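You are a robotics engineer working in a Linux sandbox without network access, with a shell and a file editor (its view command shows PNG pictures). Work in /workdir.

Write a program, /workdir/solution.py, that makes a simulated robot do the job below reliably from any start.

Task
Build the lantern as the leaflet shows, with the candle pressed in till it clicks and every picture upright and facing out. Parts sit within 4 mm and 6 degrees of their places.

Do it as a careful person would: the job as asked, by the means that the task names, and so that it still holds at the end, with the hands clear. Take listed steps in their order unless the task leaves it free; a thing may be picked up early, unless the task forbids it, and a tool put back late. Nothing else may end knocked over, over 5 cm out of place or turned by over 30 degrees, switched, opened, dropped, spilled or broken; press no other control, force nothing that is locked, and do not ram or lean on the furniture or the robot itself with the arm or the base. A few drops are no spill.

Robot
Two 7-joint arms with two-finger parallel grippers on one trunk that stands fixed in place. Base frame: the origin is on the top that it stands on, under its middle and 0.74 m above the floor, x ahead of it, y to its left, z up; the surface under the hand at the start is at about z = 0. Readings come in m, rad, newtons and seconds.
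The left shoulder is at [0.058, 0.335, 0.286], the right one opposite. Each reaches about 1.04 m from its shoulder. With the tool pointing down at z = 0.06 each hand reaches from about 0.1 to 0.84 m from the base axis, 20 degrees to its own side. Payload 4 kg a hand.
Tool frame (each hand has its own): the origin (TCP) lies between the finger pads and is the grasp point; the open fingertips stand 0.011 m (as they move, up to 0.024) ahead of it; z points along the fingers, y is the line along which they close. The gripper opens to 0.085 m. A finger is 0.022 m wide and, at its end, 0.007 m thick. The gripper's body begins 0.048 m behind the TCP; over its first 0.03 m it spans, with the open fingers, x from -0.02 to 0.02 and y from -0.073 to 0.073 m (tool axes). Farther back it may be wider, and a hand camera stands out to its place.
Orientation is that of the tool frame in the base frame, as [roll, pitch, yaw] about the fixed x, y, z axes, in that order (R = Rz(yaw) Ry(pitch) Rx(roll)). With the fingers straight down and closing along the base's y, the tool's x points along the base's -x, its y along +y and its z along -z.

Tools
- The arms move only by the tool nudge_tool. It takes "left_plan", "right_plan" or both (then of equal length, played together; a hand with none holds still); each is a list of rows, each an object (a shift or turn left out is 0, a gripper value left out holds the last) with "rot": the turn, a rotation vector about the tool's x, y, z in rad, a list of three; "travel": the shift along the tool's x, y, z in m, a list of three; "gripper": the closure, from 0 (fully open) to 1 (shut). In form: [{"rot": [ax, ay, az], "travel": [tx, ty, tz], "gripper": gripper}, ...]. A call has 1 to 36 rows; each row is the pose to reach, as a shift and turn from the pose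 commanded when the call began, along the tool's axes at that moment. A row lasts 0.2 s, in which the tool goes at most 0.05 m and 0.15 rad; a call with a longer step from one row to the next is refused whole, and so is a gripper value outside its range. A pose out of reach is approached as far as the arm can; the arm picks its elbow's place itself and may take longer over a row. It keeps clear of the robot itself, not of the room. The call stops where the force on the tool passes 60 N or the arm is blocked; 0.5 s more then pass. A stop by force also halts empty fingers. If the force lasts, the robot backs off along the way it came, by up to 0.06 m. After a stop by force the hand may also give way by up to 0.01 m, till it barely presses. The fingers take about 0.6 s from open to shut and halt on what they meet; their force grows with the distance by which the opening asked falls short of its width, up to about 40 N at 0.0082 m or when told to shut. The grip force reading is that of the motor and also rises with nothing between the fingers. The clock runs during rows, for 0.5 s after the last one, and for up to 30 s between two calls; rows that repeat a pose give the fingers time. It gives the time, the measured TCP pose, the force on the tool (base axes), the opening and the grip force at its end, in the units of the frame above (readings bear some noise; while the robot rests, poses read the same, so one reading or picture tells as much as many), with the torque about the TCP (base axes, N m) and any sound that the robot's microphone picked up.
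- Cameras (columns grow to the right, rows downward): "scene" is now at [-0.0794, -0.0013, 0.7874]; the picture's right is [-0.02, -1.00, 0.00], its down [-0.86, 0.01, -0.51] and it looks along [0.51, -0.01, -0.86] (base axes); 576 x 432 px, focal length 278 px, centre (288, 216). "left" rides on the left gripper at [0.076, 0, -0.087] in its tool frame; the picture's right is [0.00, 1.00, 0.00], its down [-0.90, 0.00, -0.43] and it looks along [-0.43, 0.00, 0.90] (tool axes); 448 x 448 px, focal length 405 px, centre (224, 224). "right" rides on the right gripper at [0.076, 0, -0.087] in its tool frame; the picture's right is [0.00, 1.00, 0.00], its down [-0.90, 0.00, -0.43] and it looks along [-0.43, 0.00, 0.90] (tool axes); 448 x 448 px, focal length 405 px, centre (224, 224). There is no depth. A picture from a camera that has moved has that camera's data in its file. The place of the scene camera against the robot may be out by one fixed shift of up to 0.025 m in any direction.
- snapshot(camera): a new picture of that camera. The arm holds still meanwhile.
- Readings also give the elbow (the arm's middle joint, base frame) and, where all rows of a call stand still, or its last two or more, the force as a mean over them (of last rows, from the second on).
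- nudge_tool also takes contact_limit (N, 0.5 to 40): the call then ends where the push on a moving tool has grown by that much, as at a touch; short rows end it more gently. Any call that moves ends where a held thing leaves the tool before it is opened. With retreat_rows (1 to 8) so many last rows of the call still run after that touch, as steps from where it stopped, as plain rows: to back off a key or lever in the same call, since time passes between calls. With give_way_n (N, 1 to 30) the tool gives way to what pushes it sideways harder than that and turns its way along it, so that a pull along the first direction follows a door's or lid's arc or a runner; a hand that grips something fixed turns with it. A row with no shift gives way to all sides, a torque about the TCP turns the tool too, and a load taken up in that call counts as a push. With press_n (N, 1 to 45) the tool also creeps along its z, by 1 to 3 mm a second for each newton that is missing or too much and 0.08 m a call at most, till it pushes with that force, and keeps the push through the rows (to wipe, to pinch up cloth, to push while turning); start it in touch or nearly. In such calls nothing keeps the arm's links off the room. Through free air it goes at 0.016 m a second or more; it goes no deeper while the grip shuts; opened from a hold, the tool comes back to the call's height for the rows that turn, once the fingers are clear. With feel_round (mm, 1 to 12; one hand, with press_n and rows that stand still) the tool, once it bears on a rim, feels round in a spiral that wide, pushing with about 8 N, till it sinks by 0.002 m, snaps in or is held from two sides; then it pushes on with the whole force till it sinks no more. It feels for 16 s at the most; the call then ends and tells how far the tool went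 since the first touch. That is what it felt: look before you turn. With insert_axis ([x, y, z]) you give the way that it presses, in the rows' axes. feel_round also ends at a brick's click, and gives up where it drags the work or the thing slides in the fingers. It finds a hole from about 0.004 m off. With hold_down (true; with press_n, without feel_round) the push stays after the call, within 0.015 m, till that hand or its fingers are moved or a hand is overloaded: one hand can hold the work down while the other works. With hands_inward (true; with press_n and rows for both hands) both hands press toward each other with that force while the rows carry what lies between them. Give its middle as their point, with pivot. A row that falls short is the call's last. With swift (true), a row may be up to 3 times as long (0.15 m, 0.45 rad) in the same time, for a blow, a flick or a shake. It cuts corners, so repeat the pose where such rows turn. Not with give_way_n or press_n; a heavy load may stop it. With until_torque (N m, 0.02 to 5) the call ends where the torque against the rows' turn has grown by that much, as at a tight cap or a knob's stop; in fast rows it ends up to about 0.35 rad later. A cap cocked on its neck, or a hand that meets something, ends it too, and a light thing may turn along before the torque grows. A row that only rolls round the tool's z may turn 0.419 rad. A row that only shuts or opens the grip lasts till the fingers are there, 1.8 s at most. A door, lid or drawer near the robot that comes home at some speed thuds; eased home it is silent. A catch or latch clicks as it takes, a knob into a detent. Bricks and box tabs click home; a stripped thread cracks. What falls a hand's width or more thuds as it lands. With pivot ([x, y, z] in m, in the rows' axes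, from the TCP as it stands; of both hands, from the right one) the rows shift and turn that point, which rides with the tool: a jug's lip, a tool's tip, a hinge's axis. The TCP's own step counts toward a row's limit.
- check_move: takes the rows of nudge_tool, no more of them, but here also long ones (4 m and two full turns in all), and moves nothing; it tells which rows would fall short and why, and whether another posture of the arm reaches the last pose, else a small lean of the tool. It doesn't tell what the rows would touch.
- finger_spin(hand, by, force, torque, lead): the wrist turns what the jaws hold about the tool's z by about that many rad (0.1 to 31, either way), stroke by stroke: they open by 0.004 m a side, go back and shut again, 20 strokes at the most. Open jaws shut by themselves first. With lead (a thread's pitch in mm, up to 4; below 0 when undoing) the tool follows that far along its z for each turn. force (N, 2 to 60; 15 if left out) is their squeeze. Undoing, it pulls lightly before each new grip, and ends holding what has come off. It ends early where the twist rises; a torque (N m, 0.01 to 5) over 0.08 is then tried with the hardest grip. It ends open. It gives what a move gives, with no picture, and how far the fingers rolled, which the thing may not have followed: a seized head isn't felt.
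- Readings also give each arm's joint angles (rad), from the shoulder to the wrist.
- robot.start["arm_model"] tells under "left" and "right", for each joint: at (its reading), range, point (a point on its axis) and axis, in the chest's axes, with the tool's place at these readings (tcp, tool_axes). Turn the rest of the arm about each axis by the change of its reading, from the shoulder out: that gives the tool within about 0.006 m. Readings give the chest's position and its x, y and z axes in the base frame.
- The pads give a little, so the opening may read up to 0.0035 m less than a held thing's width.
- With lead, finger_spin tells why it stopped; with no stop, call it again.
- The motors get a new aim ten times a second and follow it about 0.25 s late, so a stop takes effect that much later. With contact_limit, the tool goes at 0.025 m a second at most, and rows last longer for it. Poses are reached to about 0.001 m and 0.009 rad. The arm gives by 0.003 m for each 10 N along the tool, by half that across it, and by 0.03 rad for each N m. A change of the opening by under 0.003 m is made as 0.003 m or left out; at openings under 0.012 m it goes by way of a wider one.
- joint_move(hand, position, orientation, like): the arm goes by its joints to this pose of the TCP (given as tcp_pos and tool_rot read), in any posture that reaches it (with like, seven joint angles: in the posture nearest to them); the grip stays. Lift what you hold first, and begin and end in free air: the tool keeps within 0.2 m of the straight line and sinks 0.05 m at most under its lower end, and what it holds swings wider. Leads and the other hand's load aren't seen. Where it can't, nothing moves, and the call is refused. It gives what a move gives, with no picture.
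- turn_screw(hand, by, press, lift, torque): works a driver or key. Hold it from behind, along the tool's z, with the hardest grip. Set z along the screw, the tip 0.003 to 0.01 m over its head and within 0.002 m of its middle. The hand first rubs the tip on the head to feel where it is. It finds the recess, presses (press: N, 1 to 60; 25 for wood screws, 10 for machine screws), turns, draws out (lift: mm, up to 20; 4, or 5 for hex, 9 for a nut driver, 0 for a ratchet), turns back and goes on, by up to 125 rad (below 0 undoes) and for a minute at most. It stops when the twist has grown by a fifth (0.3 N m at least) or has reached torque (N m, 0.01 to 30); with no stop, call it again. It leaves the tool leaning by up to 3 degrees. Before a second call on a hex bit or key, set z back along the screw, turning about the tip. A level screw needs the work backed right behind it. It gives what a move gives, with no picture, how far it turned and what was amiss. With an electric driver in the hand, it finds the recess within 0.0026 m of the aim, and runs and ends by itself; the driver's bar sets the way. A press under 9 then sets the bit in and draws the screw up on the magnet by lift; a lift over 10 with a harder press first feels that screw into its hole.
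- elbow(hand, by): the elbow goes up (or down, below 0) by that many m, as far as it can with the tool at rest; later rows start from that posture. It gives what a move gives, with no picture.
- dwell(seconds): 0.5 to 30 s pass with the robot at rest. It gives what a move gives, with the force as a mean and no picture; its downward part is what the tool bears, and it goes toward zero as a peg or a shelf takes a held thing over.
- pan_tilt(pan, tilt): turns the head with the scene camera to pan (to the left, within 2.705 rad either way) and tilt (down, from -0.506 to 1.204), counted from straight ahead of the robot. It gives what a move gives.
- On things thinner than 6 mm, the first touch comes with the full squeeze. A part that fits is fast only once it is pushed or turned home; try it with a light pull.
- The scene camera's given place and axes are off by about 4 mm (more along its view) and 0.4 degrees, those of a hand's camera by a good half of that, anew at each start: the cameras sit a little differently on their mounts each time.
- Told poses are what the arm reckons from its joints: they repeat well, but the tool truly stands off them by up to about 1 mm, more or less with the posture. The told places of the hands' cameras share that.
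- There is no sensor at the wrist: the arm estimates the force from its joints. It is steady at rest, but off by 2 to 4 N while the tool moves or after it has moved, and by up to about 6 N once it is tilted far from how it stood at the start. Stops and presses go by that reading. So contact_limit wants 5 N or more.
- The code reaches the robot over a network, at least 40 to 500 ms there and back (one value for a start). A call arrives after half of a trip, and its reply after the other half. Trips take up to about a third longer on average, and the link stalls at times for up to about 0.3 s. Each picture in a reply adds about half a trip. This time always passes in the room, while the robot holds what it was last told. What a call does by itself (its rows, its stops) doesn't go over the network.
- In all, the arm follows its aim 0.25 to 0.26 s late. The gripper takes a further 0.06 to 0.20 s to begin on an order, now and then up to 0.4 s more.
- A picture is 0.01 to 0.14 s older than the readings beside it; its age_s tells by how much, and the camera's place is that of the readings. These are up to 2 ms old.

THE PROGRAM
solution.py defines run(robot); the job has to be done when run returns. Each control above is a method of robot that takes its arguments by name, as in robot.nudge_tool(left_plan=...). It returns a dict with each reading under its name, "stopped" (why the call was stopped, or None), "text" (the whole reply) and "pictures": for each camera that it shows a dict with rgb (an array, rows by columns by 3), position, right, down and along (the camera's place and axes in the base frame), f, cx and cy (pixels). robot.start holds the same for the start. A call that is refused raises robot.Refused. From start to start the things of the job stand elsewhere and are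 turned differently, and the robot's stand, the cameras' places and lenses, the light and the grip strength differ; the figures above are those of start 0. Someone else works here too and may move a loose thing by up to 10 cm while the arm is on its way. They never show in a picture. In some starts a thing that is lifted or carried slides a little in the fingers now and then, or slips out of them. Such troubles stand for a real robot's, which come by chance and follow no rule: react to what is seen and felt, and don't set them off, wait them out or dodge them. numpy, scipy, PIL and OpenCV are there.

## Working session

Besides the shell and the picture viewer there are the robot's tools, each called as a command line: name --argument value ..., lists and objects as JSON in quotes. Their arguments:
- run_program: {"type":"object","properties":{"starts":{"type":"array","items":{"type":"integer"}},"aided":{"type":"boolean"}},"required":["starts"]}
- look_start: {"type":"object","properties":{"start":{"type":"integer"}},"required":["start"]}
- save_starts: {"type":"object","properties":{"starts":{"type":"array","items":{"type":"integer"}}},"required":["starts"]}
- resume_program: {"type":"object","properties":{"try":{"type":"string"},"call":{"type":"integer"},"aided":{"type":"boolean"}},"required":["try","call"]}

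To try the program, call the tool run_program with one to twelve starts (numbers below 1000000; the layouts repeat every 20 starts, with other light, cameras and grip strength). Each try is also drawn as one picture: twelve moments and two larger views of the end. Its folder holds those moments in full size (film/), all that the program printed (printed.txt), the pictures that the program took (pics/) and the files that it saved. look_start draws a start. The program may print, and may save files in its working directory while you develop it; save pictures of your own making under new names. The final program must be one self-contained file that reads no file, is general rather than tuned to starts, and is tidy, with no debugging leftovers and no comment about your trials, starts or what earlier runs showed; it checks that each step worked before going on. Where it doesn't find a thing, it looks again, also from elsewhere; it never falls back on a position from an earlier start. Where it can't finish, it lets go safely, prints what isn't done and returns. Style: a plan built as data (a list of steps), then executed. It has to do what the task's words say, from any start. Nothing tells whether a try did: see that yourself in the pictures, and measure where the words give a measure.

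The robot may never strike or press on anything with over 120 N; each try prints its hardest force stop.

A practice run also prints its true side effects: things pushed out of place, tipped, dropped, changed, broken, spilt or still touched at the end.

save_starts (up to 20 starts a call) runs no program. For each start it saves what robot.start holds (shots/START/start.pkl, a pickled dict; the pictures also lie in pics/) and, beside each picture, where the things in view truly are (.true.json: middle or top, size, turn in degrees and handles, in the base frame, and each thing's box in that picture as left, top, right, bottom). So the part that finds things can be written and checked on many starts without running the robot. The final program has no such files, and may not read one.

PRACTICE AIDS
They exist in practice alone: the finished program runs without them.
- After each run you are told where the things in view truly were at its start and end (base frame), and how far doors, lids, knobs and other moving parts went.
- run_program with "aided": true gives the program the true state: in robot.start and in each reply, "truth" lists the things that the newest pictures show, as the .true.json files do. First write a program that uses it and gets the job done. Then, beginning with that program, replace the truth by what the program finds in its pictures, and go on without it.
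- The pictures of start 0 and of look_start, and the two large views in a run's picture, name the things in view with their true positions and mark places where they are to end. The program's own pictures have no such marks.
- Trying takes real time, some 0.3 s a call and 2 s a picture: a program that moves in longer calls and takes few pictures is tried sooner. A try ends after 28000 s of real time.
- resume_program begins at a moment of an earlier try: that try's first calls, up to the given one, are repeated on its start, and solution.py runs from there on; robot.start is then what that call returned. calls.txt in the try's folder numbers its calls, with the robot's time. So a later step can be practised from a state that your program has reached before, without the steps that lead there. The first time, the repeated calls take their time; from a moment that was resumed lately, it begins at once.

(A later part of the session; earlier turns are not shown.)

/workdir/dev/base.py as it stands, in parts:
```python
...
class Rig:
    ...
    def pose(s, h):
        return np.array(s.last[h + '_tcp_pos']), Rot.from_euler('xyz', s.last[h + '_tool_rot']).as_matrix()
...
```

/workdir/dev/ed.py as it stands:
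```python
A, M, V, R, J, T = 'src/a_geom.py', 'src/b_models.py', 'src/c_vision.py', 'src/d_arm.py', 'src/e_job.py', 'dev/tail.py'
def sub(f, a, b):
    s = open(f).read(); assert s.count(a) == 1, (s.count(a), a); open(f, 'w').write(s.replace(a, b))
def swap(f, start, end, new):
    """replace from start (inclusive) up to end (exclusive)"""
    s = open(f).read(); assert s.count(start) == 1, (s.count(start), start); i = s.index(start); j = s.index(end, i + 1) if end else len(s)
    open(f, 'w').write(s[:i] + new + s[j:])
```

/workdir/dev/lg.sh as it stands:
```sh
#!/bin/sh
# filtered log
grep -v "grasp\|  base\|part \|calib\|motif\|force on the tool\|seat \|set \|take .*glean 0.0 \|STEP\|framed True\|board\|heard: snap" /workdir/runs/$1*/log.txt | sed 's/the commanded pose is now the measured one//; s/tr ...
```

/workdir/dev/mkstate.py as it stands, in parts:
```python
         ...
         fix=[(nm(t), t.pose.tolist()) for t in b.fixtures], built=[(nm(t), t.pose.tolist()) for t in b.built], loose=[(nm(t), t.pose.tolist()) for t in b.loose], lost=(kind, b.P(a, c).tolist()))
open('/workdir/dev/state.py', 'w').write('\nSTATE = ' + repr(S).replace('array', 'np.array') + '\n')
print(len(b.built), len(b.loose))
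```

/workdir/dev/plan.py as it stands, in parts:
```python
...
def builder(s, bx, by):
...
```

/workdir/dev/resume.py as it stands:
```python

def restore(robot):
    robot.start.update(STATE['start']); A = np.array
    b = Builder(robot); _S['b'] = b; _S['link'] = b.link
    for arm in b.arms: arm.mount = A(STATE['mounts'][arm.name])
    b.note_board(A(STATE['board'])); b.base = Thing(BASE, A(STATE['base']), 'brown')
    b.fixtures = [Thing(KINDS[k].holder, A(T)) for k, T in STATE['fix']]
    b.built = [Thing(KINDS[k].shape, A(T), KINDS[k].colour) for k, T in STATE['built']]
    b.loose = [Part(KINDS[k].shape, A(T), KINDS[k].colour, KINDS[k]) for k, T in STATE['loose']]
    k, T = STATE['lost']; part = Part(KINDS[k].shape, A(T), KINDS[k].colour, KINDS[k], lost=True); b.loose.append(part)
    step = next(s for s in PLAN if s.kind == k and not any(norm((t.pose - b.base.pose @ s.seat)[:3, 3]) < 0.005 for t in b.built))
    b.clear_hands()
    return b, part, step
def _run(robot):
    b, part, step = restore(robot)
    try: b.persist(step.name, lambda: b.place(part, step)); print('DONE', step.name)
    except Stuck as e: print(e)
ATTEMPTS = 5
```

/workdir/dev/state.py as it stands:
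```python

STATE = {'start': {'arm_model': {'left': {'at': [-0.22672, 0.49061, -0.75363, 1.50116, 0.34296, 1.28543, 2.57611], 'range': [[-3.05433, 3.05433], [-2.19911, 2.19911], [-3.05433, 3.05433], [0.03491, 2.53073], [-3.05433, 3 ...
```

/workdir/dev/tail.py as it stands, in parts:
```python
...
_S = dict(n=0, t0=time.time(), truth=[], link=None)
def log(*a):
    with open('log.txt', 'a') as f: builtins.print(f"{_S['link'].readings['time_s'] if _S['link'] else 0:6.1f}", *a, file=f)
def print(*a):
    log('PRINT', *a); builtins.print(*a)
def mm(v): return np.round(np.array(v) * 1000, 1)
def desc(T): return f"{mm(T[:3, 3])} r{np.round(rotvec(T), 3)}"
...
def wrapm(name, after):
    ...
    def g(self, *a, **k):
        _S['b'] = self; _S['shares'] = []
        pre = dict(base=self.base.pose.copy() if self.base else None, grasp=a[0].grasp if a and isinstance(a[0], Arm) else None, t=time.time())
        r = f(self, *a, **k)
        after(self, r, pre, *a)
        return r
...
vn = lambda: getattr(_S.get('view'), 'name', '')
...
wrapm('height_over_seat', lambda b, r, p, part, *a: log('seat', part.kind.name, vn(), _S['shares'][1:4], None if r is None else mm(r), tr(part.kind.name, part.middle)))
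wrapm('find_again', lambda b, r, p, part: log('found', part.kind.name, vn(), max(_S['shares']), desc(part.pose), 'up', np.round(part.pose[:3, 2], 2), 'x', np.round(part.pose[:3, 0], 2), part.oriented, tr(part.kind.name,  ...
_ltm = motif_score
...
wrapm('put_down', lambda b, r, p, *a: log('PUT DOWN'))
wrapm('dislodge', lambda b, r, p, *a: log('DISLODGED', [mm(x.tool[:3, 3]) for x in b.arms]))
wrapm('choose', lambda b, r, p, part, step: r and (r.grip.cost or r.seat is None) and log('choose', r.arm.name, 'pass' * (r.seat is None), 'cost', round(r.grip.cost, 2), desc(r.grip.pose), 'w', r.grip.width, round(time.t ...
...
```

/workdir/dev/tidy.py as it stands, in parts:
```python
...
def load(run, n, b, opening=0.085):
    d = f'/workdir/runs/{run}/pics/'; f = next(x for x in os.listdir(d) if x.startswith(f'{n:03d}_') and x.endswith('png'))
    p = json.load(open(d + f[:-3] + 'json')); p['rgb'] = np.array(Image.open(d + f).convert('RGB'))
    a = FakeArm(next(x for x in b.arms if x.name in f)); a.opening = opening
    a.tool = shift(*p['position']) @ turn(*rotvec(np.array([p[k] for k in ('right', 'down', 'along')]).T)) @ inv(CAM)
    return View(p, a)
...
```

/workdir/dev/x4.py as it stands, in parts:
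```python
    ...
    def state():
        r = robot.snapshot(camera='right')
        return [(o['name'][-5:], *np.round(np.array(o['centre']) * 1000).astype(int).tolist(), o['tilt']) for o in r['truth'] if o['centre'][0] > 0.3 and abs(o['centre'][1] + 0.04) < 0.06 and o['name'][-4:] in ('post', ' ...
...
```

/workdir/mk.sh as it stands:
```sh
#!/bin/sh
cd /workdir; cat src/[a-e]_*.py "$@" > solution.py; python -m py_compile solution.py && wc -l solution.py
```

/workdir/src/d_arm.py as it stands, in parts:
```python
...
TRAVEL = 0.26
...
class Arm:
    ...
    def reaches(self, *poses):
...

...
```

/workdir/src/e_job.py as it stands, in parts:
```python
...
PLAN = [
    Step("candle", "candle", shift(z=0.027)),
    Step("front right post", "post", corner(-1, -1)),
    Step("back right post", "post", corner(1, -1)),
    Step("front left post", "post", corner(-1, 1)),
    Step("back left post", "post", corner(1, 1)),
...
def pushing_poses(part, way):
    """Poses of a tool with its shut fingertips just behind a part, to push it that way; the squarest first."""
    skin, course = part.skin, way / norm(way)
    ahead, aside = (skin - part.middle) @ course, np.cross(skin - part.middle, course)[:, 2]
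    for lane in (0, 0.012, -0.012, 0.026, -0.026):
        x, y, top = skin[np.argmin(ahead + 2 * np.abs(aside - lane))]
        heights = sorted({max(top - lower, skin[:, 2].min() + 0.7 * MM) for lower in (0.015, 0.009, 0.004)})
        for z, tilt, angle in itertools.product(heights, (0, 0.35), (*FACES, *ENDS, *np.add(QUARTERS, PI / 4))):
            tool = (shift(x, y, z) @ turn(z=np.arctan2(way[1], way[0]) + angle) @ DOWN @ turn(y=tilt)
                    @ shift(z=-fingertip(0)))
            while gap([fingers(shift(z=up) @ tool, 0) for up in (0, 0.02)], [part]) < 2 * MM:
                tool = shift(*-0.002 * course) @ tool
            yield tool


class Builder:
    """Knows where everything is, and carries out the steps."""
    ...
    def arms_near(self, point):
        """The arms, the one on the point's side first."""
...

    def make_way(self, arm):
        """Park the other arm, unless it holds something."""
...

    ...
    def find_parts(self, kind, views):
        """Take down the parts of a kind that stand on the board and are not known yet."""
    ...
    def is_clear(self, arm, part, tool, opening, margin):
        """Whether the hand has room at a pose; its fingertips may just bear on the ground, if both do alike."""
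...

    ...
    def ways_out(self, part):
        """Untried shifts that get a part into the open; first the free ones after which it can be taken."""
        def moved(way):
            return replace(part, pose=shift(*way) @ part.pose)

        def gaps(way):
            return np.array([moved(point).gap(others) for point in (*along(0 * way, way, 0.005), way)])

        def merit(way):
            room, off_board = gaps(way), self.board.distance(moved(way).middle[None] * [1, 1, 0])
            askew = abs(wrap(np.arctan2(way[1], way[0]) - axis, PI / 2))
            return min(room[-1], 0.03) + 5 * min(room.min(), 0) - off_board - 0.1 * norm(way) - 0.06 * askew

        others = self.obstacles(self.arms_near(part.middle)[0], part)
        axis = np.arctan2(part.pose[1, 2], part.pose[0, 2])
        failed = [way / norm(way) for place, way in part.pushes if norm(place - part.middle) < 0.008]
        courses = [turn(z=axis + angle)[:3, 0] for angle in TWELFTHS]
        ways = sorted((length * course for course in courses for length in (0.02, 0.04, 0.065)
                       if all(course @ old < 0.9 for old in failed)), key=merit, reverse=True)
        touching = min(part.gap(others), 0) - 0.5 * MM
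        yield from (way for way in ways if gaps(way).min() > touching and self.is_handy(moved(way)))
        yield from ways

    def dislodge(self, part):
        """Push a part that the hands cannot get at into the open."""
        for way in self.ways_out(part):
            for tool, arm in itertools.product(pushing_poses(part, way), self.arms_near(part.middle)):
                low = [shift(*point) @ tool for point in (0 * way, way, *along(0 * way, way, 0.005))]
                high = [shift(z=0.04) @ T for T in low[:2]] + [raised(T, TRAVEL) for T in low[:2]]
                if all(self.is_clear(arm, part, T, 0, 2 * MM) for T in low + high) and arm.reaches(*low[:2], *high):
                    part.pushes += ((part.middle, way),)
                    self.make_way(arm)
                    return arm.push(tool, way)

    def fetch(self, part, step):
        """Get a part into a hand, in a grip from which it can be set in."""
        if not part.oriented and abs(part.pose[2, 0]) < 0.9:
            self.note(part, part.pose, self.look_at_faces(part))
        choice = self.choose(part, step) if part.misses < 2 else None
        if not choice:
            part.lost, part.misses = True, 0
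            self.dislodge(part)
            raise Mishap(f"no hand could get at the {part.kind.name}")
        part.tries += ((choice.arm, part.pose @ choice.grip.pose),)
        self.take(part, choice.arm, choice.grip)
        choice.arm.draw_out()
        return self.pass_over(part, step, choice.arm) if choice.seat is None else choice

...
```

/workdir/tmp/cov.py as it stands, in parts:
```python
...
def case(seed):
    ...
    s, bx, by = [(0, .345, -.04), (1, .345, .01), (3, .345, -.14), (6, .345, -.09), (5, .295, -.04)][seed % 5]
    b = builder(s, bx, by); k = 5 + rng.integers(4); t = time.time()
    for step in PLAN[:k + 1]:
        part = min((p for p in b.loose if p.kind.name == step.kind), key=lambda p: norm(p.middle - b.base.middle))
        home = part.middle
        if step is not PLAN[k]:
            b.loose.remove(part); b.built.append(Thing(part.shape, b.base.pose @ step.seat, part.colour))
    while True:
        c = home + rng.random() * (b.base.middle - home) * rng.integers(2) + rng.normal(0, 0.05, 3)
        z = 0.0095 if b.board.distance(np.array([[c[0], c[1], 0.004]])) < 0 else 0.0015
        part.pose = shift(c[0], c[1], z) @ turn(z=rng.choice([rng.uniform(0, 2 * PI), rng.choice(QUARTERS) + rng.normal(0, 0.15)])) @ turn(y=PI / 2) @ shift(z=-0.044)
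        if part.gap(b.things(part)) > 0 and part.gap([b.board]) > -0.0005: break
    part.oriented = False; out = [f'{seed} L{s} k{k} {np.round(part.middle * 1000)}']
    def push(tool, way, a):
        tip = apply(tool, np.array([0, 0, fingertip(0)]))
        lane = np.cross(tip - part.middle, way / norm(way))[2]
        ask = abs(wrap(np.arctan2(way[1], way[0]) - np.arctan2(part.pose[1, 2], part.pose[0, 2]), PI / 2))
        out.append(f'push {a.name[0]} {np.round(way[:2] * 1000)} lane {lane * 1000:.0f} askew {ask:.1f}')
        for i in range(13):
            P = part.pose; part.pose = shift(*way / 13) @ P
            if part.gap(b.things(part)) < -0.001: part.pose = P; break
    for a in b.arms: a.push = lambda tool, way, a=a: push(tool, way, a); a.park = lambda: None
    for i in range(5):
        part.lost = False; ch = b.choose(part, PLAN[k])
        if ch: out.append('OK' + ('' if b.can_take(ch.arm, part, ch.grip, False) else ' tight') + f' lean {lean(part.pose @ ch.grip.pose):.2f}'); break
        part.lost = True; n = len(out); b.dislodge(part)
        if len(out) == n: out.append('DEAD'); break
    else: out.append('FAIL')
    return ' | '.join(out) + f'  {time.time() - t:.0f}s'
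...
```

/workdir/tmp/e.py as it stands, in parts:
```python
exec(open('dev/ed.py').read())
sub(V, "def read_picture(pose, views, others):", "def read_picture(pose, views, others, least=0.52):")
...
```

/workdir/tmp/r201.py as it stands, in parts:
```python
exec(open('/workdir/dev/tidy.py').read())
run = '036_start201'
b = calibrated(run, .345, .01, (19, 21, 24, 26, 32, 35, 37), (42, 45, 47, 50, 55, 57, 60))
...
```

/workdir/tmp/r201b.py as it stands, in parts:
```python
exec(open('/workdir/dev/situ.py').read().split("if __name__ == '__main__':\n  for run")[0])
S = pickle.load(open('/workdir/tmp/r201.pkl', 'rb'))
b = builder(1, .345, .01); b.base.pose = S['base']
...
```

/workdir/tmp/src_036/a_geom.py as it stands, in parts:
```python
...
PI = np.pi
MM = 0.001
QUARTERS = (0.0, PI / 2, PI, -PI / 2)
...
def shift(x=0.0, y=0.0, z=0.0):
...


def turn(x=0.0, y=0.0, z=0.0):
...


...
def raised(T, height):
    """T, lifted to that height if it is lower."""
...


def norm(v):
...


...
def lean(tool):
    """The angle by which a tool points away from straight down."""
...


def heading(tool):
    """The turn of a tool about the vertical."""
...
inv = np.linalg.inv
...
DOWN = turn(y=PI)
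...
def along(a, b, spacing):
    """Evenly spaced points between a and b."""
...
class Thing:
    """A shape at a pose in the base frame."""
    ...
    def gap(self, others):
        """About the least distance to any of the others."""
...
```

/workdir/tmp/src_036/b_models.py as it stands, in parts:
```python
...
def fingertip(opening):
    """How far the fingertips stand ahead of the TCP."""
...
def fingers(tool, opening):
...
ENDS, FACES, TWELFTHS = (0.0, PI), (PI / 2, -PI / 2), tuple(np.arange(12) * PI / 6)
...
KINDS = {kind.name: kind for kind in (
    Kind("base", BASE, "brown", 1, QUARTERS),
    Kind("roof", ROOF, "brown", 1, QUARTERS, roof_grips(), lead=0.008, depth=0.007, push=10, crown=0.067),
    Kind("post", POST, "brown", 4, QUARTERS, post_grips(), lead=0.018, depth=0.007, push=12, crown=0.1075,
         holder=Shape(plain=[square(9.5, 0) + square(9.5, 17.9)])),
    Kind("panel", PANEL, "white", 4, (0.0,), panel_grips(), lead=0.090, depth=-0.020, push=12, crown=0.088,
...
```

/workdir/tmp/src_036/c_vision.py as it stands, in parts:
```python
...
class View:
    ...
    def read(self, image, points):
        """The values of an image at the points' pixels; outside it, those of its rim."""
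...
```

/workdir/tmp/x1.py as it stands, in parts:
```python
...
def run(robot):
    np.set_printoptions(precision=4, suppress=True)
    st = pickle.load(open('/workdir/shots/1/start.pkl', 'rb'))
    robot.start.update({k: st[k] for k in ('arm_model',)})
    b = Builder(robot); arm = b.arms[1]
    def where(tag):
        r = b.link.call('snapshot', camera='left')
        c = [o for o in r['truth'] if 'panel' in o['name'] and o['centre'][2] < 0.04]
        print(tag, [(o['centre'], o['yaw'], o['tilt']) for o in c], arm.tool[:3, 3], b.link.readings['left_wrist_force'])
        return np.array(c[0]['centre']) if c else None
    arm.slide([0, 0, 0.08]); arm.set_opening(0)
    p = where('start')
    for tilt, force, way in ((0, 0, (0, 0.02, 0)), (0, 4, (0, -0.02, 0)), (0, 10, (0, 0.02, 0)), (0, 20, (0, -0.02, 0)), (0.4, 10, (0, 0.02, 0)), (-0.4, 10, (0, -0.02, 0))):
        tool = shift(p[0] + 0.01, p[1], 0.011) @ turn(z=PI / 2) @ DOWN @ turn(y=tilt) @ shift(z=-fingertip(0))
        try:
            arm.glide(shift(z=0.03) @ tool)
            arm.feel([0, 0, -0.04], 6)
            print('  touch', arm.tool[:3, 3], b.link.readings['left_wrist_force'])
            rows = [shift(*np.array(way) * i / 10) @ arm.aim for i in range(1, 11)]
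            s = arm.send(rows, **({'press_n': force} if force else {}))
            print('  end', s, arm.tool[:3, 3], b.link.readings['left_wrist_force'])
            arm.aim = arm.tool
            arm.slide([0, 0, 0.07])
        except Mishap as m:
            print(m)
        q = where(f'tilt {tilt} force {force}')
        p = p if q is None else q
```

```bash
cd /workdir && (timeout 560 python tmp/cov.py 53 54 1 &) ; cat > tmp/st201.py <<'EOF'
exec(open('/workdir/dev/tidy.py').read())
run = '036_start201'
S = pickle.load(open('/workdir/tmp/r201.pkl', 'rb'))
b = builder(1, .345, .01); b.base.pose = S['base']
for a in b.arms: a.mount = S['mounts'][a.name]
b.loose, b.fixtures = [], []
views = [load(run, n, b) for n in (32, 35, 37, 55, 57, 60)]
for kind in list(KINDS.values())[1:]: b.find_parts(kind, views)
print([(t.pose[:2, 3] * 1000).round(1) for t in b.fixtures])
b.loose = [p for p in b.loose if p.kind.name == 'roof']
b.built = [Thing(KINDS[s.kind].shape, b.base.pose @ s.seat, KINDS[s.kind].colour) for s in PLAN[:8]]
start = pickle.load(open('/workdir/shots/1/start.pkl', 'rb'))
nm = lambda t: next(k for k, x in KINDS.items() if x.shape is t.shape or x.holder is t.shape)
D = dict(start={k: start[k] for k in ('arm_model', 'chest position', 'chest axes')}, mounts={k: v.tolist() for k, v in S['mounts'].items()}, board=b.board.pose.tolist(), base=b.base.pose.tolist(),
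         fix=[(nm(t), t.pose.tolist()) for t in b.fixtures], built=[(nm(t), t.pose.tolist()) for t in b.built], loose=[(nm(t), t.pose.tolist()) for t in b.loose], lost=('panel', S['poses'][0].tolist()))
open('/workdir/dev/state.py', 'w').write('\nSTATE = ' + repr(D).replace('array', 'np.array') + '\n')
EOF
python tmp/st201.py; sed -n 270,300p runs/036_start201/calls.txt | tr '\n' ';'; sed -i 's/^ATTEMPTS = 5/ATTEMPTS = 8/' dev/resume.py; sleep 200
```

```text
[array([395.9, 350.9]), array([396.1, 276.1]), array([275.5, 350.5]), array([275.7, 275.3]), array([ 264.4, -150.2]), array([ 264.4, -275.3]), array([ 394.4, -150.3]), array([ 394.4, -275.3]), array([260.4, 150.6])]
270 599.2 s nudge_tool;271 600.5 s nudge_tool;272 603.7 s snapshot;273 608.7 s nudge_tool;274 611.0 s joint_move;275 617.6 s joint_move;276 621.3 s joint_move;277 622.8 s nudge_tool;278 623.6 s nudge_tool;279 623.8 s snapshot;280 628.0 s nudge_tool;281 628.2 s snapshot;282 631.6 s nudge_tool;283 631.8 s snapshot;284 650.7 s joint_move;285 655.9 s joint_move;286 657.4 s nudge_tool;287 658.4 s nudge_tool;288 658.6 s snapshot;289 662.8 s nudge_tool;290 663.0 s snapshot;291 667.2 s nudge_tool;292 667.4 s snapshot;293 698.7 s nudge_tool;294 712.9 s joint_move;295 716.3 s joint_move;296 717.8 s nudge_tool;297 719.7 s nudge_tool;298 723.0 s nudge_tool;299 723.9 s nudge_tool;300 724.9 s nudge_tool;
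```

```bash
cd /workdir && pgrep -fa cov.py; cat > tmp/cov53.py <<'EOF'
exec(open('/workdir/tmp/cov.py').read().split("if __name__ == '__main__':\n    from")[0])
import faulthandler; faulthandler.dump_traceback_later(100, exit=True)
_d = Builder.dislodge
def d(self, part):
    print('dislodge', part.middle, part.pose[:3, 2], self.board.pose[:2, 3], len(self.built), flush=True); return _d(self, part)
Builder.dislodge = d
print(case(53))
EOF
pkill -f cov.py; python tmp/cov53.py 2>&1 | tail -20; ./mk.sh dev/tail.py dev/state.py dev/resume.py
```

```text
10466 timeout 560 python tmp/cov.py 53 54 1
dislodge [ 0.2   -0.445  0.009] [1.    0.003 0.   ] [ 0.345 -0.09 ] 8
Timeout (0:01:40)!
Thread 0x00007f04cbebb780 (most recent call first):
  File "/workdir/src/a_geom.py", line 163 in distance
  File "/workdir/src/a_geom.py", line 183 in distance
  File "/workdir/src/a_geom.py", line 190 in gap
  File "/workdir/src/e_job.py", line 365 in is_clear
  File "/workdir/src/e_job.py", line 600 in <genexpr>
  File "/workdir/src/e_job.py", line 600 in dislodge
  File "/workdir/tmp/cov53.py", line 5 in d
  File "<string>", line 30 in case
  File "/workdir/tmp/cov53.py", line 7 in <module>
1764 solution.py
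```

resume_program --try "036_start201" --call 283 --aided true

```text
start 201: the program ran to its end; ended at 1162 s after 157 calls; force stops 0; side effects: none; picture: runs/039_start201/film.png
truly, at the start (base frame, m): grooved post middle [0.275, 0.275, 0.062], turned -90.0 degrees; grooved post middle [0.275, 0.35, 0.062], turned -90.0 degrees; grooved post middle [0.395, 0.275, 0.062], turned -90.0 degrees; grooved post middle [0.395, 0.35, 0.062], turned -90.0 degrees; picture panel middle [0.266, -0.15, 0.052], turned -90.0 degrees; picture panel middle [0.266, -0.275, 0.052], turned -90.0 degrees; picture panel middle [0.396, -0.15, 0.052], turned -90.0 degrees; picture panel middle [0.396, -0.275, 0.052], turned -90.0 degrees; lantern roof middle [0.415, 0.17, 0.042], turned -90.0 degrees; electric candle middle [0.26, 0.15, 0.035], turned -90.0 degrees; lantern leaflet middle [0.633, -0.027, 0.133], turned -90.0 degrees; lantern base middle [0.335, 0.01, 0.025], turned -90.0 degrees; lantern kit board middle [0.345, 0.01, 0.013], turned -90.0 degrees
truly, at the end (base frame, m): grooved post middle [0.291, -0.031, 0.07], turned -90.0 degrees; grooved post middle [0.291, 0.053, 0.07], turned -91.0 degrees; grooved post middle [0.375, -0.031, 0.07], turned 90.0 degrees; picture panel middle [0.333, 0.053, 0.078], turned 180.0 degrees; picture panel middle [0.29, 0.011, 0.078], turned -90.0 degrees; picture panel middle [0.375, 0.011, 0.078], turned 90.0 degrees; picture panel middle [0.332, -0.031, 0.078], turned 0.0 degrees; lantern roof middle [0.414, 0.17, 0.042], turned -90.0 degrees; electric candle middle [0.333, 0.011, 0.061], turned -135.0 degrees; lantern base middle [0.333, 0.011, 0.025], turned -90.0 degrees; lantern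 kit board middle [0.343, 0.011, 0.013], turned -90.0 degrees; lantern leaflet middle [0.633, -0.027, 0.133], turned -90.0 degrees
front panel: no hand could get at the panel.
front panel: no hand could get at the panel.
front panel: no hand could get at the panel.
DONE front panel
```

```bash
cd /workdir; sh dev/lg.sh 039_start201 230; grep "force on the tool" runs/039_start201/log.txt | cut -c1-120
```

```text
 692.5 polish 006 3 0.84 [ 0.2 0.3 -0.2] r[-0. 0.006 -0. ]
 692.5 polish 006 3 0.84 [-0. -0. 0.] r[-0. 0. -0.]
 692.5 found panel 006 0.84 [ 244.9 -201.2 20.6] r[-1.409 0.996 1.112] up [-0.11 0.99 -0.03] x [ 0.23 -0.01 -0.97] False | t-e [ 0.2 0.6 -0.1] tilt 88 yaw 7.0 68
 752.5 DISLODGED [array([ 251.2, -167.1, 260.3]), array([379.9, 259.9, 299.7])]
 752.5 PRINT front panel: no hand could get at the panel.
 803.2 polish 012 3 0.8 [0.5 0. 0. ] r[-0.001 -0.004 0.003]
 803.2 polish 012 3 0.8 [0. 0. 0.] r[ 0. -0. 0.]
 803.2 found panel 012 0.82 [ 215.1 -202.4 10. ] r[-1.185 -1.23 -1.182] up [-0.04 1. -0. ] x [-0. 0. 1.] False | t-e [0.5 0.5 0.2] tilt 90 yaw 2.0 69
 861.2 DISLODGED [array([ 212.5, -122.1, 260.5]), array([379.9, 259.9, 299.7])]
 861.2 PRINT front panel: no hand could get at the panel.
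 907.0 polish 018 3 0.82 [ 0.6 0.4 -0. ] r[-0.002 0.007 0.001]
 907.0 polish 018 3 0.82 [ 0. -0. 0.] r[-0. 0. -0.]
 907.0 found panel 018 0.85 [ 212. -130.5 9.2] r[ 1.179 1.217 -1.183] up [ 0.04 -1. 0.01] x [ 0. -0.01 -1. ] False | t-e [0.4 0.4 0.5] tilt 90 yaw 2.0 64
 968.5 DISLODGED [array([ 299.6, -580. , 299.8]), array([ 212.3, -137.7, 260.9])]
 968.5 PRINT front panel: no hand could get at the panel.
1016.4 polish 024 3 0.77 [-0.6 -0.2 0.2] r[ 0. -0.009 0.008]
1016.4 polish 024 3 0.77 [-0. 0. -0.] r[0. 0. 0.]
1016.4 found panel 024 0.87 [ 212.8 -146.3 8.9] r[ 1.178 1.216 -1.184] up [ 0.04 -1. 0.01] x [ 0. -0.01 -1. ] False | t-e [0.7 0.3 0.7] tilt 90 yaw 2.0 65
1016.4 choose left pass cost 3.47 [-10.7 0. 68. ] r[ 2.221 -0. 2.221] w 0.075 2
1062.2 take panel left 025 0.77 head 1.61 lean 0.01 glean 1.57 w 0.0752 20.1 [ 214.6 -145.8 9.3] r[ 1.185 1.223 -1.18 ] | t-e [-1.1 -0.2 0.7] tilt 90 yaw 2.0
1086.9 polish 029 4 0.83 [-0.5 -3.6 0.9] r[-0.024 -0.002 0.014]
1161.7 PRINT DONE front panel
1161.7 real 1068
```

```bash
cd /workdir && python - <<'EOF'
exec(open('dev/ed.py').read())
swap(J, "        for z, tilt, angle in itertools.product(heights", "            while gap([fingers(", '''        for tilt, z, angle in itertools.product((0, 0.35, 0.6), heights, (*FACES, *ENDS, *np.add(QUARTERS, PI / 4))):
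            tool = (shift(x, y, z + 0.011 * np.sin(tilt)) @ turn(z=np.arctan2(way[1], way[0]) + angle) @ DOWN
                    @ turn(y=tilt) @ shift(z=-fingertip(0)))
''')
swap(J, "                low = [shift(*point) @ tool for point in", "                    part.pushes +=", '''                ends = [tool, shift(*way) @ tool]
                ends += [above for T in ends for above in (shift(z=0.04) @ T, raised(T, TRAVEL))]
                between = [shift(*point) @ tool for point in along(0 * way, way, 0.005)]
                if arm.reaches(*ends) and all(self.is_clear(arm, part, T, 0, 2 * MM) for T in ends + between):
''')
EOF
time python tmp/cov53.py 2>&1 | tail -20
```

```text
dislodge [ 0.2   -0.445  0.009] [1.    0.003 0.   ] [ 0.345 -0.09 ] 8
dislodge [ 0.2   -0.425  0.009] [1.    0.003 0.   ] [ 0.345 -0.09 ] 8
dislodge [ 0.2   -0.405  0.009] [1.    0.003 0.   ] [ 0.345 -0.09 ] 8
Timeout (0:01:40)!
Thread 0x00007feca2d29780 (most recent call first):
  <invalid frame>
real	1m41.811s
user	1m40.591s
sys	0m0.913s
```

```bash
cd /workdir && cat dev/cfg.py dev/hook.py; sed -i 's/rng.normal(0, 0.05, 3)/rng.normal(0, 0.07, 3)/' tmp/cov.py; timeout 450 python tmp/cov.py 100 200 2 | grep -v "^[^|]*| OK"
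```

```text
SEED = 5
STEPS = 10
DROPS = dict(candle=0.3, post=0.35, panel=0.7, roof=0.3)

# ======== dev only: forced drops ========
_rng = None
_carry = Builder.carry
def carry(self, arm, goal):
    global _rng
    if _rng is None: _rng = np.random.default_rng(int(self.link.robot.start['pictures']['scene']['rgb'].sum()) + SEED)
    part = arm.held; name = part.kind.name
    if sys._getframe(1).f_code.co_name == 'set_in' and not getattr(part, 'dropped', False) and _rng.random() < DROPS.get(name, 0):
        part.dropped = True; _S['drop'] = _rng.uniform(0.0, 1.05)
    return _carry(self, arm, goal)
Builder.carry = carry
_glide = Arm.glide
def glide(self, goal, step=0.03):
    if _S.get('drop') is not None and self.held and norm((goal - self.aim)[:2, 3]) > 0.02:
        poses = self.route(self.aim, goal, step); k = int(_S['drop'] * len(poses)); _S['drop'] = None
        poses = (poses + [poses[-1]] * 4)[:k + 2]
        rows = [{"travel": m[:3, 3].tolist(), "rot": rotvec(m).tolist()} for m in (inv(self.aim) @ T for T in poses)]
        rows[k]['gripper'] = float(1 - min((self.opening + 0.007) / 0.085, 1))
        self.link.call('nudge_tool', **{self.name + '_plan': rows[:36]}); self.aim = self.tool
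        self.link.call('dwell', seconds=0.5)
        self.set_opening(0.0)
        log('DROP', self.held.kind.name, 'row', k, 'at', mm(self.tool[:3, 3]), self.opening)
        self.check_hold()
    return _glide(self, goal, step)
Arm.glide = glide
ATTEMPTS = 8
_perform = Builder.perform
def perform(self, step):
    if PLAN.index(step) >= STEPS: raise Stuck('test ends')
    log('STEP', step.name); _S['tstep'] = time.time()
    _perform(self, step)
Builder.perform = perform
_call2 = Link.call
def call2(self, control, *a, **k):
    if time.time() - _S.get('tstep', _S['t0']) > 1700: raise TimeoutError('step too long')
    return _call2(self, control, *a, **k)
Link.call = call2
101 L1 k6 [  44. -257.    2.] | push l [30. 26.] lane -25 askew 0.0 | OK lean 0.00  25s
104 L5 k7 [ 419. -354.   10.] | push r [-16. -12.] lane 26 askew 0.5 | OK lean 0.00  36s
110 L0 k7 [ 351. -308.   10.] | push r [ -4. -40.] lane 0 askew 0.0 | OK lean 0.00  9s
117 L3 k5 [ 490. -269.   10.] | push r [-37. -53.] lane 26 askew 0.5 | OK lean 0.00  70s
123 L6 k5 [ 483. -228.   10.] | push r [-37.  53.] lane -26 askew 0.5 | OK lean 0.00  64s
```

```bash
cd /workdir && python - <<'EOF'
exec(open('dev/ed.py').read())
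sub(J, "        yield from ways\n", "        yield from sorted(ways, key=lambda way: 0.6 * norm(moved(way).middle - self.board.middle) - merit(way))\n")
f = 'tmp/cov.py'
sub(f, "    for i in range(5):\n        part.lost = False;", "    print('   ..', out[0], 'axis', np.round(part.pose[:2, 2], 2), flush=True) if os.environ.get('V') else 0\n    for i in range(5):\n        if time.time() - t > 300: out.append('SLOW'); break\n        part.lost = False;")
EOF
(V=1 timeout 2400 python tmp/cov.py 100 220 2 > tmp/cov.out 2>&1 &); sleep 575; grep -v "^[^|]*| OK" tmp/cov.out | grep -v "   \.\."; tail -3 tmp/cov.out
```

```text
101 L1 k6 [  44. -257.    2.] | push l [30. 26.] lane -25 askew 0.0 | OK lean 0.00  26s
104 L5 k7 [ 419. -354.   10.] | push r [-16. -12.] lane 26 askew 0.5 | OK lean 0.00  35s
110 L0 k7 [ 351. -308.   10.] | push r [ -4. -40.] lane 0 askew 0.0 | OK lean 0.00  9s
117 L3 k5 [ 490. -269.   10.] | push r [-37. -53.] lane 26 askew 0.5 | OK lean 0.00  76s
123 L6 k5 [ 483. -228.   10.] | push r [-37.  53.] lane -26 askew 0.5 | OK lean 0.00  68s
108 L6 k5 [ 588. -183.    2.] | DEAD  518s
   .. 130 L0 k7 [ 570. -322.    2.] axis [ 0.13 -0.99]
108 L6 k5 [ 588. -183.    2.] | DEAD  518s
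   .. 131 L1 k6 [91. -7.  2.] axis [-0.05  1.  ]
```

```bash
cd /workdir && pkill -f cov.py; python - <<'EOF'
exec(open('dev/ed.py').read())
swap(J, "    def dislodge(self, part):", "    def fetch(self, part, step):", '''    def can_push(self, arm, part, tool, way):
        """Whether an arm can come down to a pose with its fingers shut, shift it that way and rise again."""
        ends = [tool, shift(*way) @ tool]
        ends += [above for T in ends for above in (shift(z=0.04) @ T, raised(T, TRAVEL))]
        between = [shift(*point) @ tool for point in along(0 * way, way, 0.005)]
        return (self.is_clear(arm, part, tool, 0, 2 * MM) and arm.reaches(*ends)
                and all(self.is_clear(arm, part, T, 0, 2 * MM) for T in ends + between))

    def dislodge(self, part):
        """Push a part that the hands cannot get at into the open."""
        for way in self.ways_out(part):
            for tool in pushing_poses(part, way):
                for arm in self.arms_near(part.middle):
                    if self.can_push(arm, part, tool, way):
                        part.pushes += ((part.middle, way),)
                        self.make_way(arm)
                        return arm.push(tool, way)

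''')
sub(T, "wrapm('dislodge', lambda b, r, p, *a: log('DISLODGED', [mm(x.tool[:3, 3]) for x in b.arms]))", "wrapm('dislodge', lambda b, r, p, part: log('DISLODGED', [(mm(a), mm(w)) for a, w in part.pushes[-1:]], [(mm(x.tool[:3, 3]), round(lean(x.tool), 2), round(heading(x.tool), 2)) for x in b.arms if norm((x.tool - x.home)[:3, 3]) > 0.03], round(time.time() - p['t'])))\nwrapm('reach_in', lambda b, r, p, arm, part, tool, o: (not r or abs((inv(tool) @ arm.aim)[1, 3]) > 0.001) and log('REACH', r, mm((inv(tool) @ arm.tool)[:3, 3])))")
sub(T, "log('found', part.kind.name, vn(), max(_S['shares']), desc(part.pose), 'up'", "log('found', part.kind.name, vn(), max(_S['shares']), desc(part.pose), 'mid', mm(part.middle), 'up'")
EOF
cat > dev/cfg.py <<'EOF'
SEED = 11
STEPS = 9
DROPS = dict(candle=0.0, post=0.0, panel=0.85, roof=0.0)
EOF
sed -i 's/^ATTEMPTS = 8/ATTEMPTS = 9/' dev/hook.py; ./mk.sh dev/tail.py dev/cfg.py dev/hook.py
```

```text
1793 solution.py
```

run_program --starts '[160,161,162,183]' --aided true

```text
start 160: the program ran to its end; ended at 184 s after 54 calls; force stops 0; side effects: lantern candle is still touched; picture: runs/040_start160/film.png
truly, at the start (base frame, m): grooved post middle [0.275, 0.225, 0.062], turned -90.0 degrees; grooved post middle [0.275, 0.3, 0.062], turned -90.0 degrees; grooved post middle [0.395, 0.225, 0.062], turned -90.0 degrees; grooved post middle [0.395, 0.3, 0.062], turned -90.0 degrees; picture panel middle [0.266, -0.2, 0.052], turned -90.0 degrees; picture panel middle [0.266, -0.325, 0.052], turned -90.0 degrees; picture panel middle [0.396, -0.2, 0.052], turned -90.0 degrees; picture panel middle [0.396, -0.325, 0.052], turned -90.0 degrees; lantern roof middle [0.415, 0.12, 0.042], turned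 -90.0 degrees; electric candle middle [0.26, 0.1, 0.035], turned -90.0 degrees; lantern leaflet middle [0.633, -0.043, 0.133], turned -89.0 degrees; lantern base middle [0.335, -0.04, 0.025], turned -90.0 degrees; lantern kit board middle [0.345, -0.04, 0.013], turned -90.0 degrees
truly, at the end (base frame, m): grooved post middle [0.275, 0.225, 0.062], turned -90.0 degrees; grooved post middle [0.275, 0.3, 0.062], turned -90.0 degrees; grooved post middle [0.395, 0.225, 0.062], turned -90.0 degrees; grooved post middle [0.395, 0.3, 0.062], turned -90.0 degrees; picture panel middle [0.266, -0.2, 0.052], turned -90.0 degrees; picture panel middle [0.266, -0.325, 0.052], turned -90.0 degrees; picture panel middle [0.396, -0.2, 0.052], turned -90.0 degrees; picture panel middle [0.396, -0.325, 0.052], turned -90.0 degrees; lantern roof middle [0.415, 0.12, 0.042], turned -90.0 degrees; electric candle middle [0.26, 0.1, 0.035], turned -90.0 degrees; lantern base middle [0.335, -0.04, 0.025], turned -90.0 degrees; lantern kit board middle [0.345, -0.04, 0.013], turned -90.0 degrees; lantern leaflet middle [0.633, -0.043, 0.133], turned -89.0 degrees
                           ~~~^^^^^^^^^^^^^^
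ValueError: max() iterable argument is empty

start 161: the program ran to its end; ended at 174 s after 54 calls; force stops 0; side effects: lantern candle is still touched; picture: runs/040_start161/film.png
truly, at the start (base frame, m): grooved post middle [0.275, 0.275, 0.062], turned -90.0 degrees; grooved post middle [0.275, 0.35, 0.062], turned -90.0 degrees; grooved post middle [0.395, 0.275, 0.062], turned -90.0 degrees; grooved post middle [0.395, 0.35, 0.062], turned -90.0 degrees; picture panel middle [0.266, -0.15, 0.052], turned -90.0 degrees; picture panel middle [0.267, -0.275, 0.052], turned -90.0 degrees; picture panel middle [0.396, -0.15, 0.052], turned -90.0 degrees; picture panel middle [0.397, -0.275, 0.052], turned -90.0 degrees; lantern roof middle [0.415, 0.17, 0.042], turned -90.0 degrees; electric candle middle [0.26, 0.15, 0.035], turned -90.0 degrees; lantern base middle [0.335, 0.01, 0.025], turned -90.0 degrees; lantern kit board middle [0.345, 0.01, 0.013], turned -90.0 degrees; lantern leaflet middle [0.633, -0.027, 0.133], turned -90.0 degrees
truly, at the end (base frame, m): grooved post middle [0.275, 0.275, 0.062], turned -90.0 degrees; grooved post middle [0.275, 0.35, 0.062], turned -90.0 degrees; grooved post middle [0.395, 0.275, 0.062], turned -90.0 degrees; grooved post middle [0.395, 0.35, 0.062], turned -90.0 degrees; picture panel middle [0.266, -0.15, 0.052], turned -90.0 degrees; picture panel middle [0.267, -0.275, 0.052], turned -90.0 degrees; picture panel middle [0.396, -0.15, 0.052], turned -90.0 degrees; picture panel middle [0.397, -0.275, 0.052], turned -90.0 degrees; lantern roof middle [0.415, 0.17, 0.042], turned -90.0 degrees; electric candle middle [0.26, 0.15, 0.035], turned -90.0 degrees; lantern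 base middle [0.335, 0.01, 0.025], turned -90.0 degrees; lantern kit board middle [0.345, 0.01, 0.013], turned -90.0 degrees; lantern leaflet middle [0.633, -0.027, 0.133], turned -90.0 degrees
                           ~~~^^^^^^^^^^^^^^
ValueError: max() iterable argument is empty

start 162: the program ran to its end; ended at 168 s after 53 calls; force stops 0; side effects: lantern candle is still touched; picture: runs/040_start162/film.png
truly, at the start (base frame, m): grooved post middle [0.225, 0.225, 0.062], turned -90.0 degrees; grooved post middle [0.225, 0.3, 0.062], turned -90.0 degrees; grooved post middle [0.345, 0.225, 0.062], turned -90.0 degrees; grooved post middle [0.345, 0.3, 0.062], turned -90.0 degrees; picture panel middle [0.216, -0.2, 0.052], turned -90.0 degrees; picture panel middle [0.216, -0.325, 0.052], turned -90.0 degrees; picture panel middle [0.346, -0.2, 0.052], turned -90.0 degrees; picture panel middle [0.346, -0.325, 0.052], turned -90.0 degrees; lantern roof middle [0.365, 0.12, 0.042], turned -90.0 degrees; electric candle middle [0.21, 0.1, 0.035], turned -90.0 degrees; lantern leaflet middle [0.583, -0.061, 0.133], turned -88.0 degrees; lantern base middle [0.285, -0.04, 0.025], turned -90.0 degrees; lantern kit board middle [0.295, -0.04, 0.013], turned -90.0 degrees
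truly, at the end (base frame, m): grooved post middle [0.225, 0.225, 0.062], turned -90.0 degrees; grooved post middle [0.225, 0.3, 0.062], turned -90.0 degrees; grooved post middle [0.345, 0.225, 0.062], turned -90.0 degrees; grooved post middle [0.345, 0.3, 0.062], turned -90.0 degrees; picture panel middle [0.216, -0.2, 0.052], turned -90.0 degrees; picture panel middle [0.216, -0.325, 0.052], turned -90.0 degrees; picture panel middle [0.346, -0.2, 0.052], turned -90.0 degrees; picture panel middle [0.346, -0.325, 0.052], turned -90.0 degrees; lantern roof middle [0.365, 0.12, 0.042], turned -90.0 degrees; electric candle middle [0.21, 0.1, 0.035], turned -90.0 degrees; lantern base middle [0.285, -0.04, 0.025], turned -90.0 degrees; lantern kit board middle [0.295, -0.04, 0.013], turned -90.0 degrees; lantern leaflet middle [0.583, -0.061, 0.133], turned -88.0 degrees
                           ~~~^^^^^^^^^^^^^^
ValueError: max() iterable argument is empty

start 183: the program ran to its end; ended at 176 s after 54 calls; force stops 0; side effects: lantern candle is still touched; picture: runs/040_start183/film.png
truly, at the start (base frame, m): grooved post middle [0.275, 0.125, 0.062], turned -90.0 degrees; grooved post middle [0.275, 0.2, 0.062], turned -90.0 degrees; grooved post middle [0.395, 0.125, 0.062], turned -90.0 degrees; grooved post middle [0.395, 0.2, 0.062], turned -90.0 degrees; picture panel middle [0.267, -0.3, 0.052], turned -90.0 degrees; picture panel middle [0.267, -0.425, 0.052], turned -90.0 degrees; picture panel middle [0.397, -0.3, 0.052], turned -90.0 degrees; picture panel middle [0.397, -0.425, 0.052], turned -90.0 degrees; lantern roof middle [0.415, 0.02, 0.042], turned -90.0 degrees; electric candle middle [0.26, 0.0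, 0.035], turned -90.0 degrees; lantern leaflet middle [0.638, -0.144, 0.133], turned -90.0 degrees; lantern base middle [0.335, -0.14, 0.025], turned -90.0 degrees; lantern kit board middle [0.345, -0.14, 0.013], turned -90.0 degrees
truly, at the end (base frame, m): grooved post middle [0.275, 0.125, 0.062], turned -90.0 degrees; grooved post middle [0.275, 0.2, 0.062], turned -90.0 degrees; grooved post middle [0.395, 0.125, 0.062], turned -90.0 degrees; grooved post middle [0.395, 0.2, 0.062], turned -90.0 degrees; picture panel middle [0.267, -0.3, 0.052], turned -90.0 degrees; picture panel middle [0.267, -0.425, 0.052], turned -90.0 degrees; picture panel middle [0.397, -0.3, 0.052], turned -90.0 degrees; picture panel middle [0.397, -0.425, 0.052], turned -90.0 degrees; lantern roof middle [0.415, 0.02, 0.042], turned -90.0 degrees; electric candle middle [0.26, 0.0, 0.035], turned -90.0 degrees; lantern base middle [0.335, -0.14, 0.025], turned -90.0 degrees; lantern kit board middle [0.345, -0.14, 0.013], turned -90.0 degrees; lantern leaflet middle [0.638, -0.144, 0.133], turned -90.0 degrees
                           ~~~^^^^^^^^^^^^^^
ValueError: max() iterable argument is empty
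```

```bash
cd /workdir && tail -8 runs/040_start160/log.txt | cut -c1-160; python - <<'EOF'
exec(open('dev/ed.py').read())
sub(T, "_S['b'] = self; _S['shares'] = []", "_S['b'] = self; _S['shares'] = _S['shares'] if name == 'reach_in' else []")
EOF
./mk.sh dev/tail.py dev/cfg.py dev/hook.py
```

```text
    after(self, r, pre, *a)
    ~~~~~^^^^^^^^^^^^^^^^^^
  File "solution.py", line 1726, in <lambda>
    wrapm('take', lambda b, r, p, part, arm, grip: log('take', part.kind.name, arm.name, vn(), max(_S['shares']), 'head', round(heading(arm.tool), 2), 'lean', r
                                                                                               ~~~^^^^^^^^^^^^^^
ValueError: max() iterable argument is empty

 183.8 real 210
1793 solution.py
```

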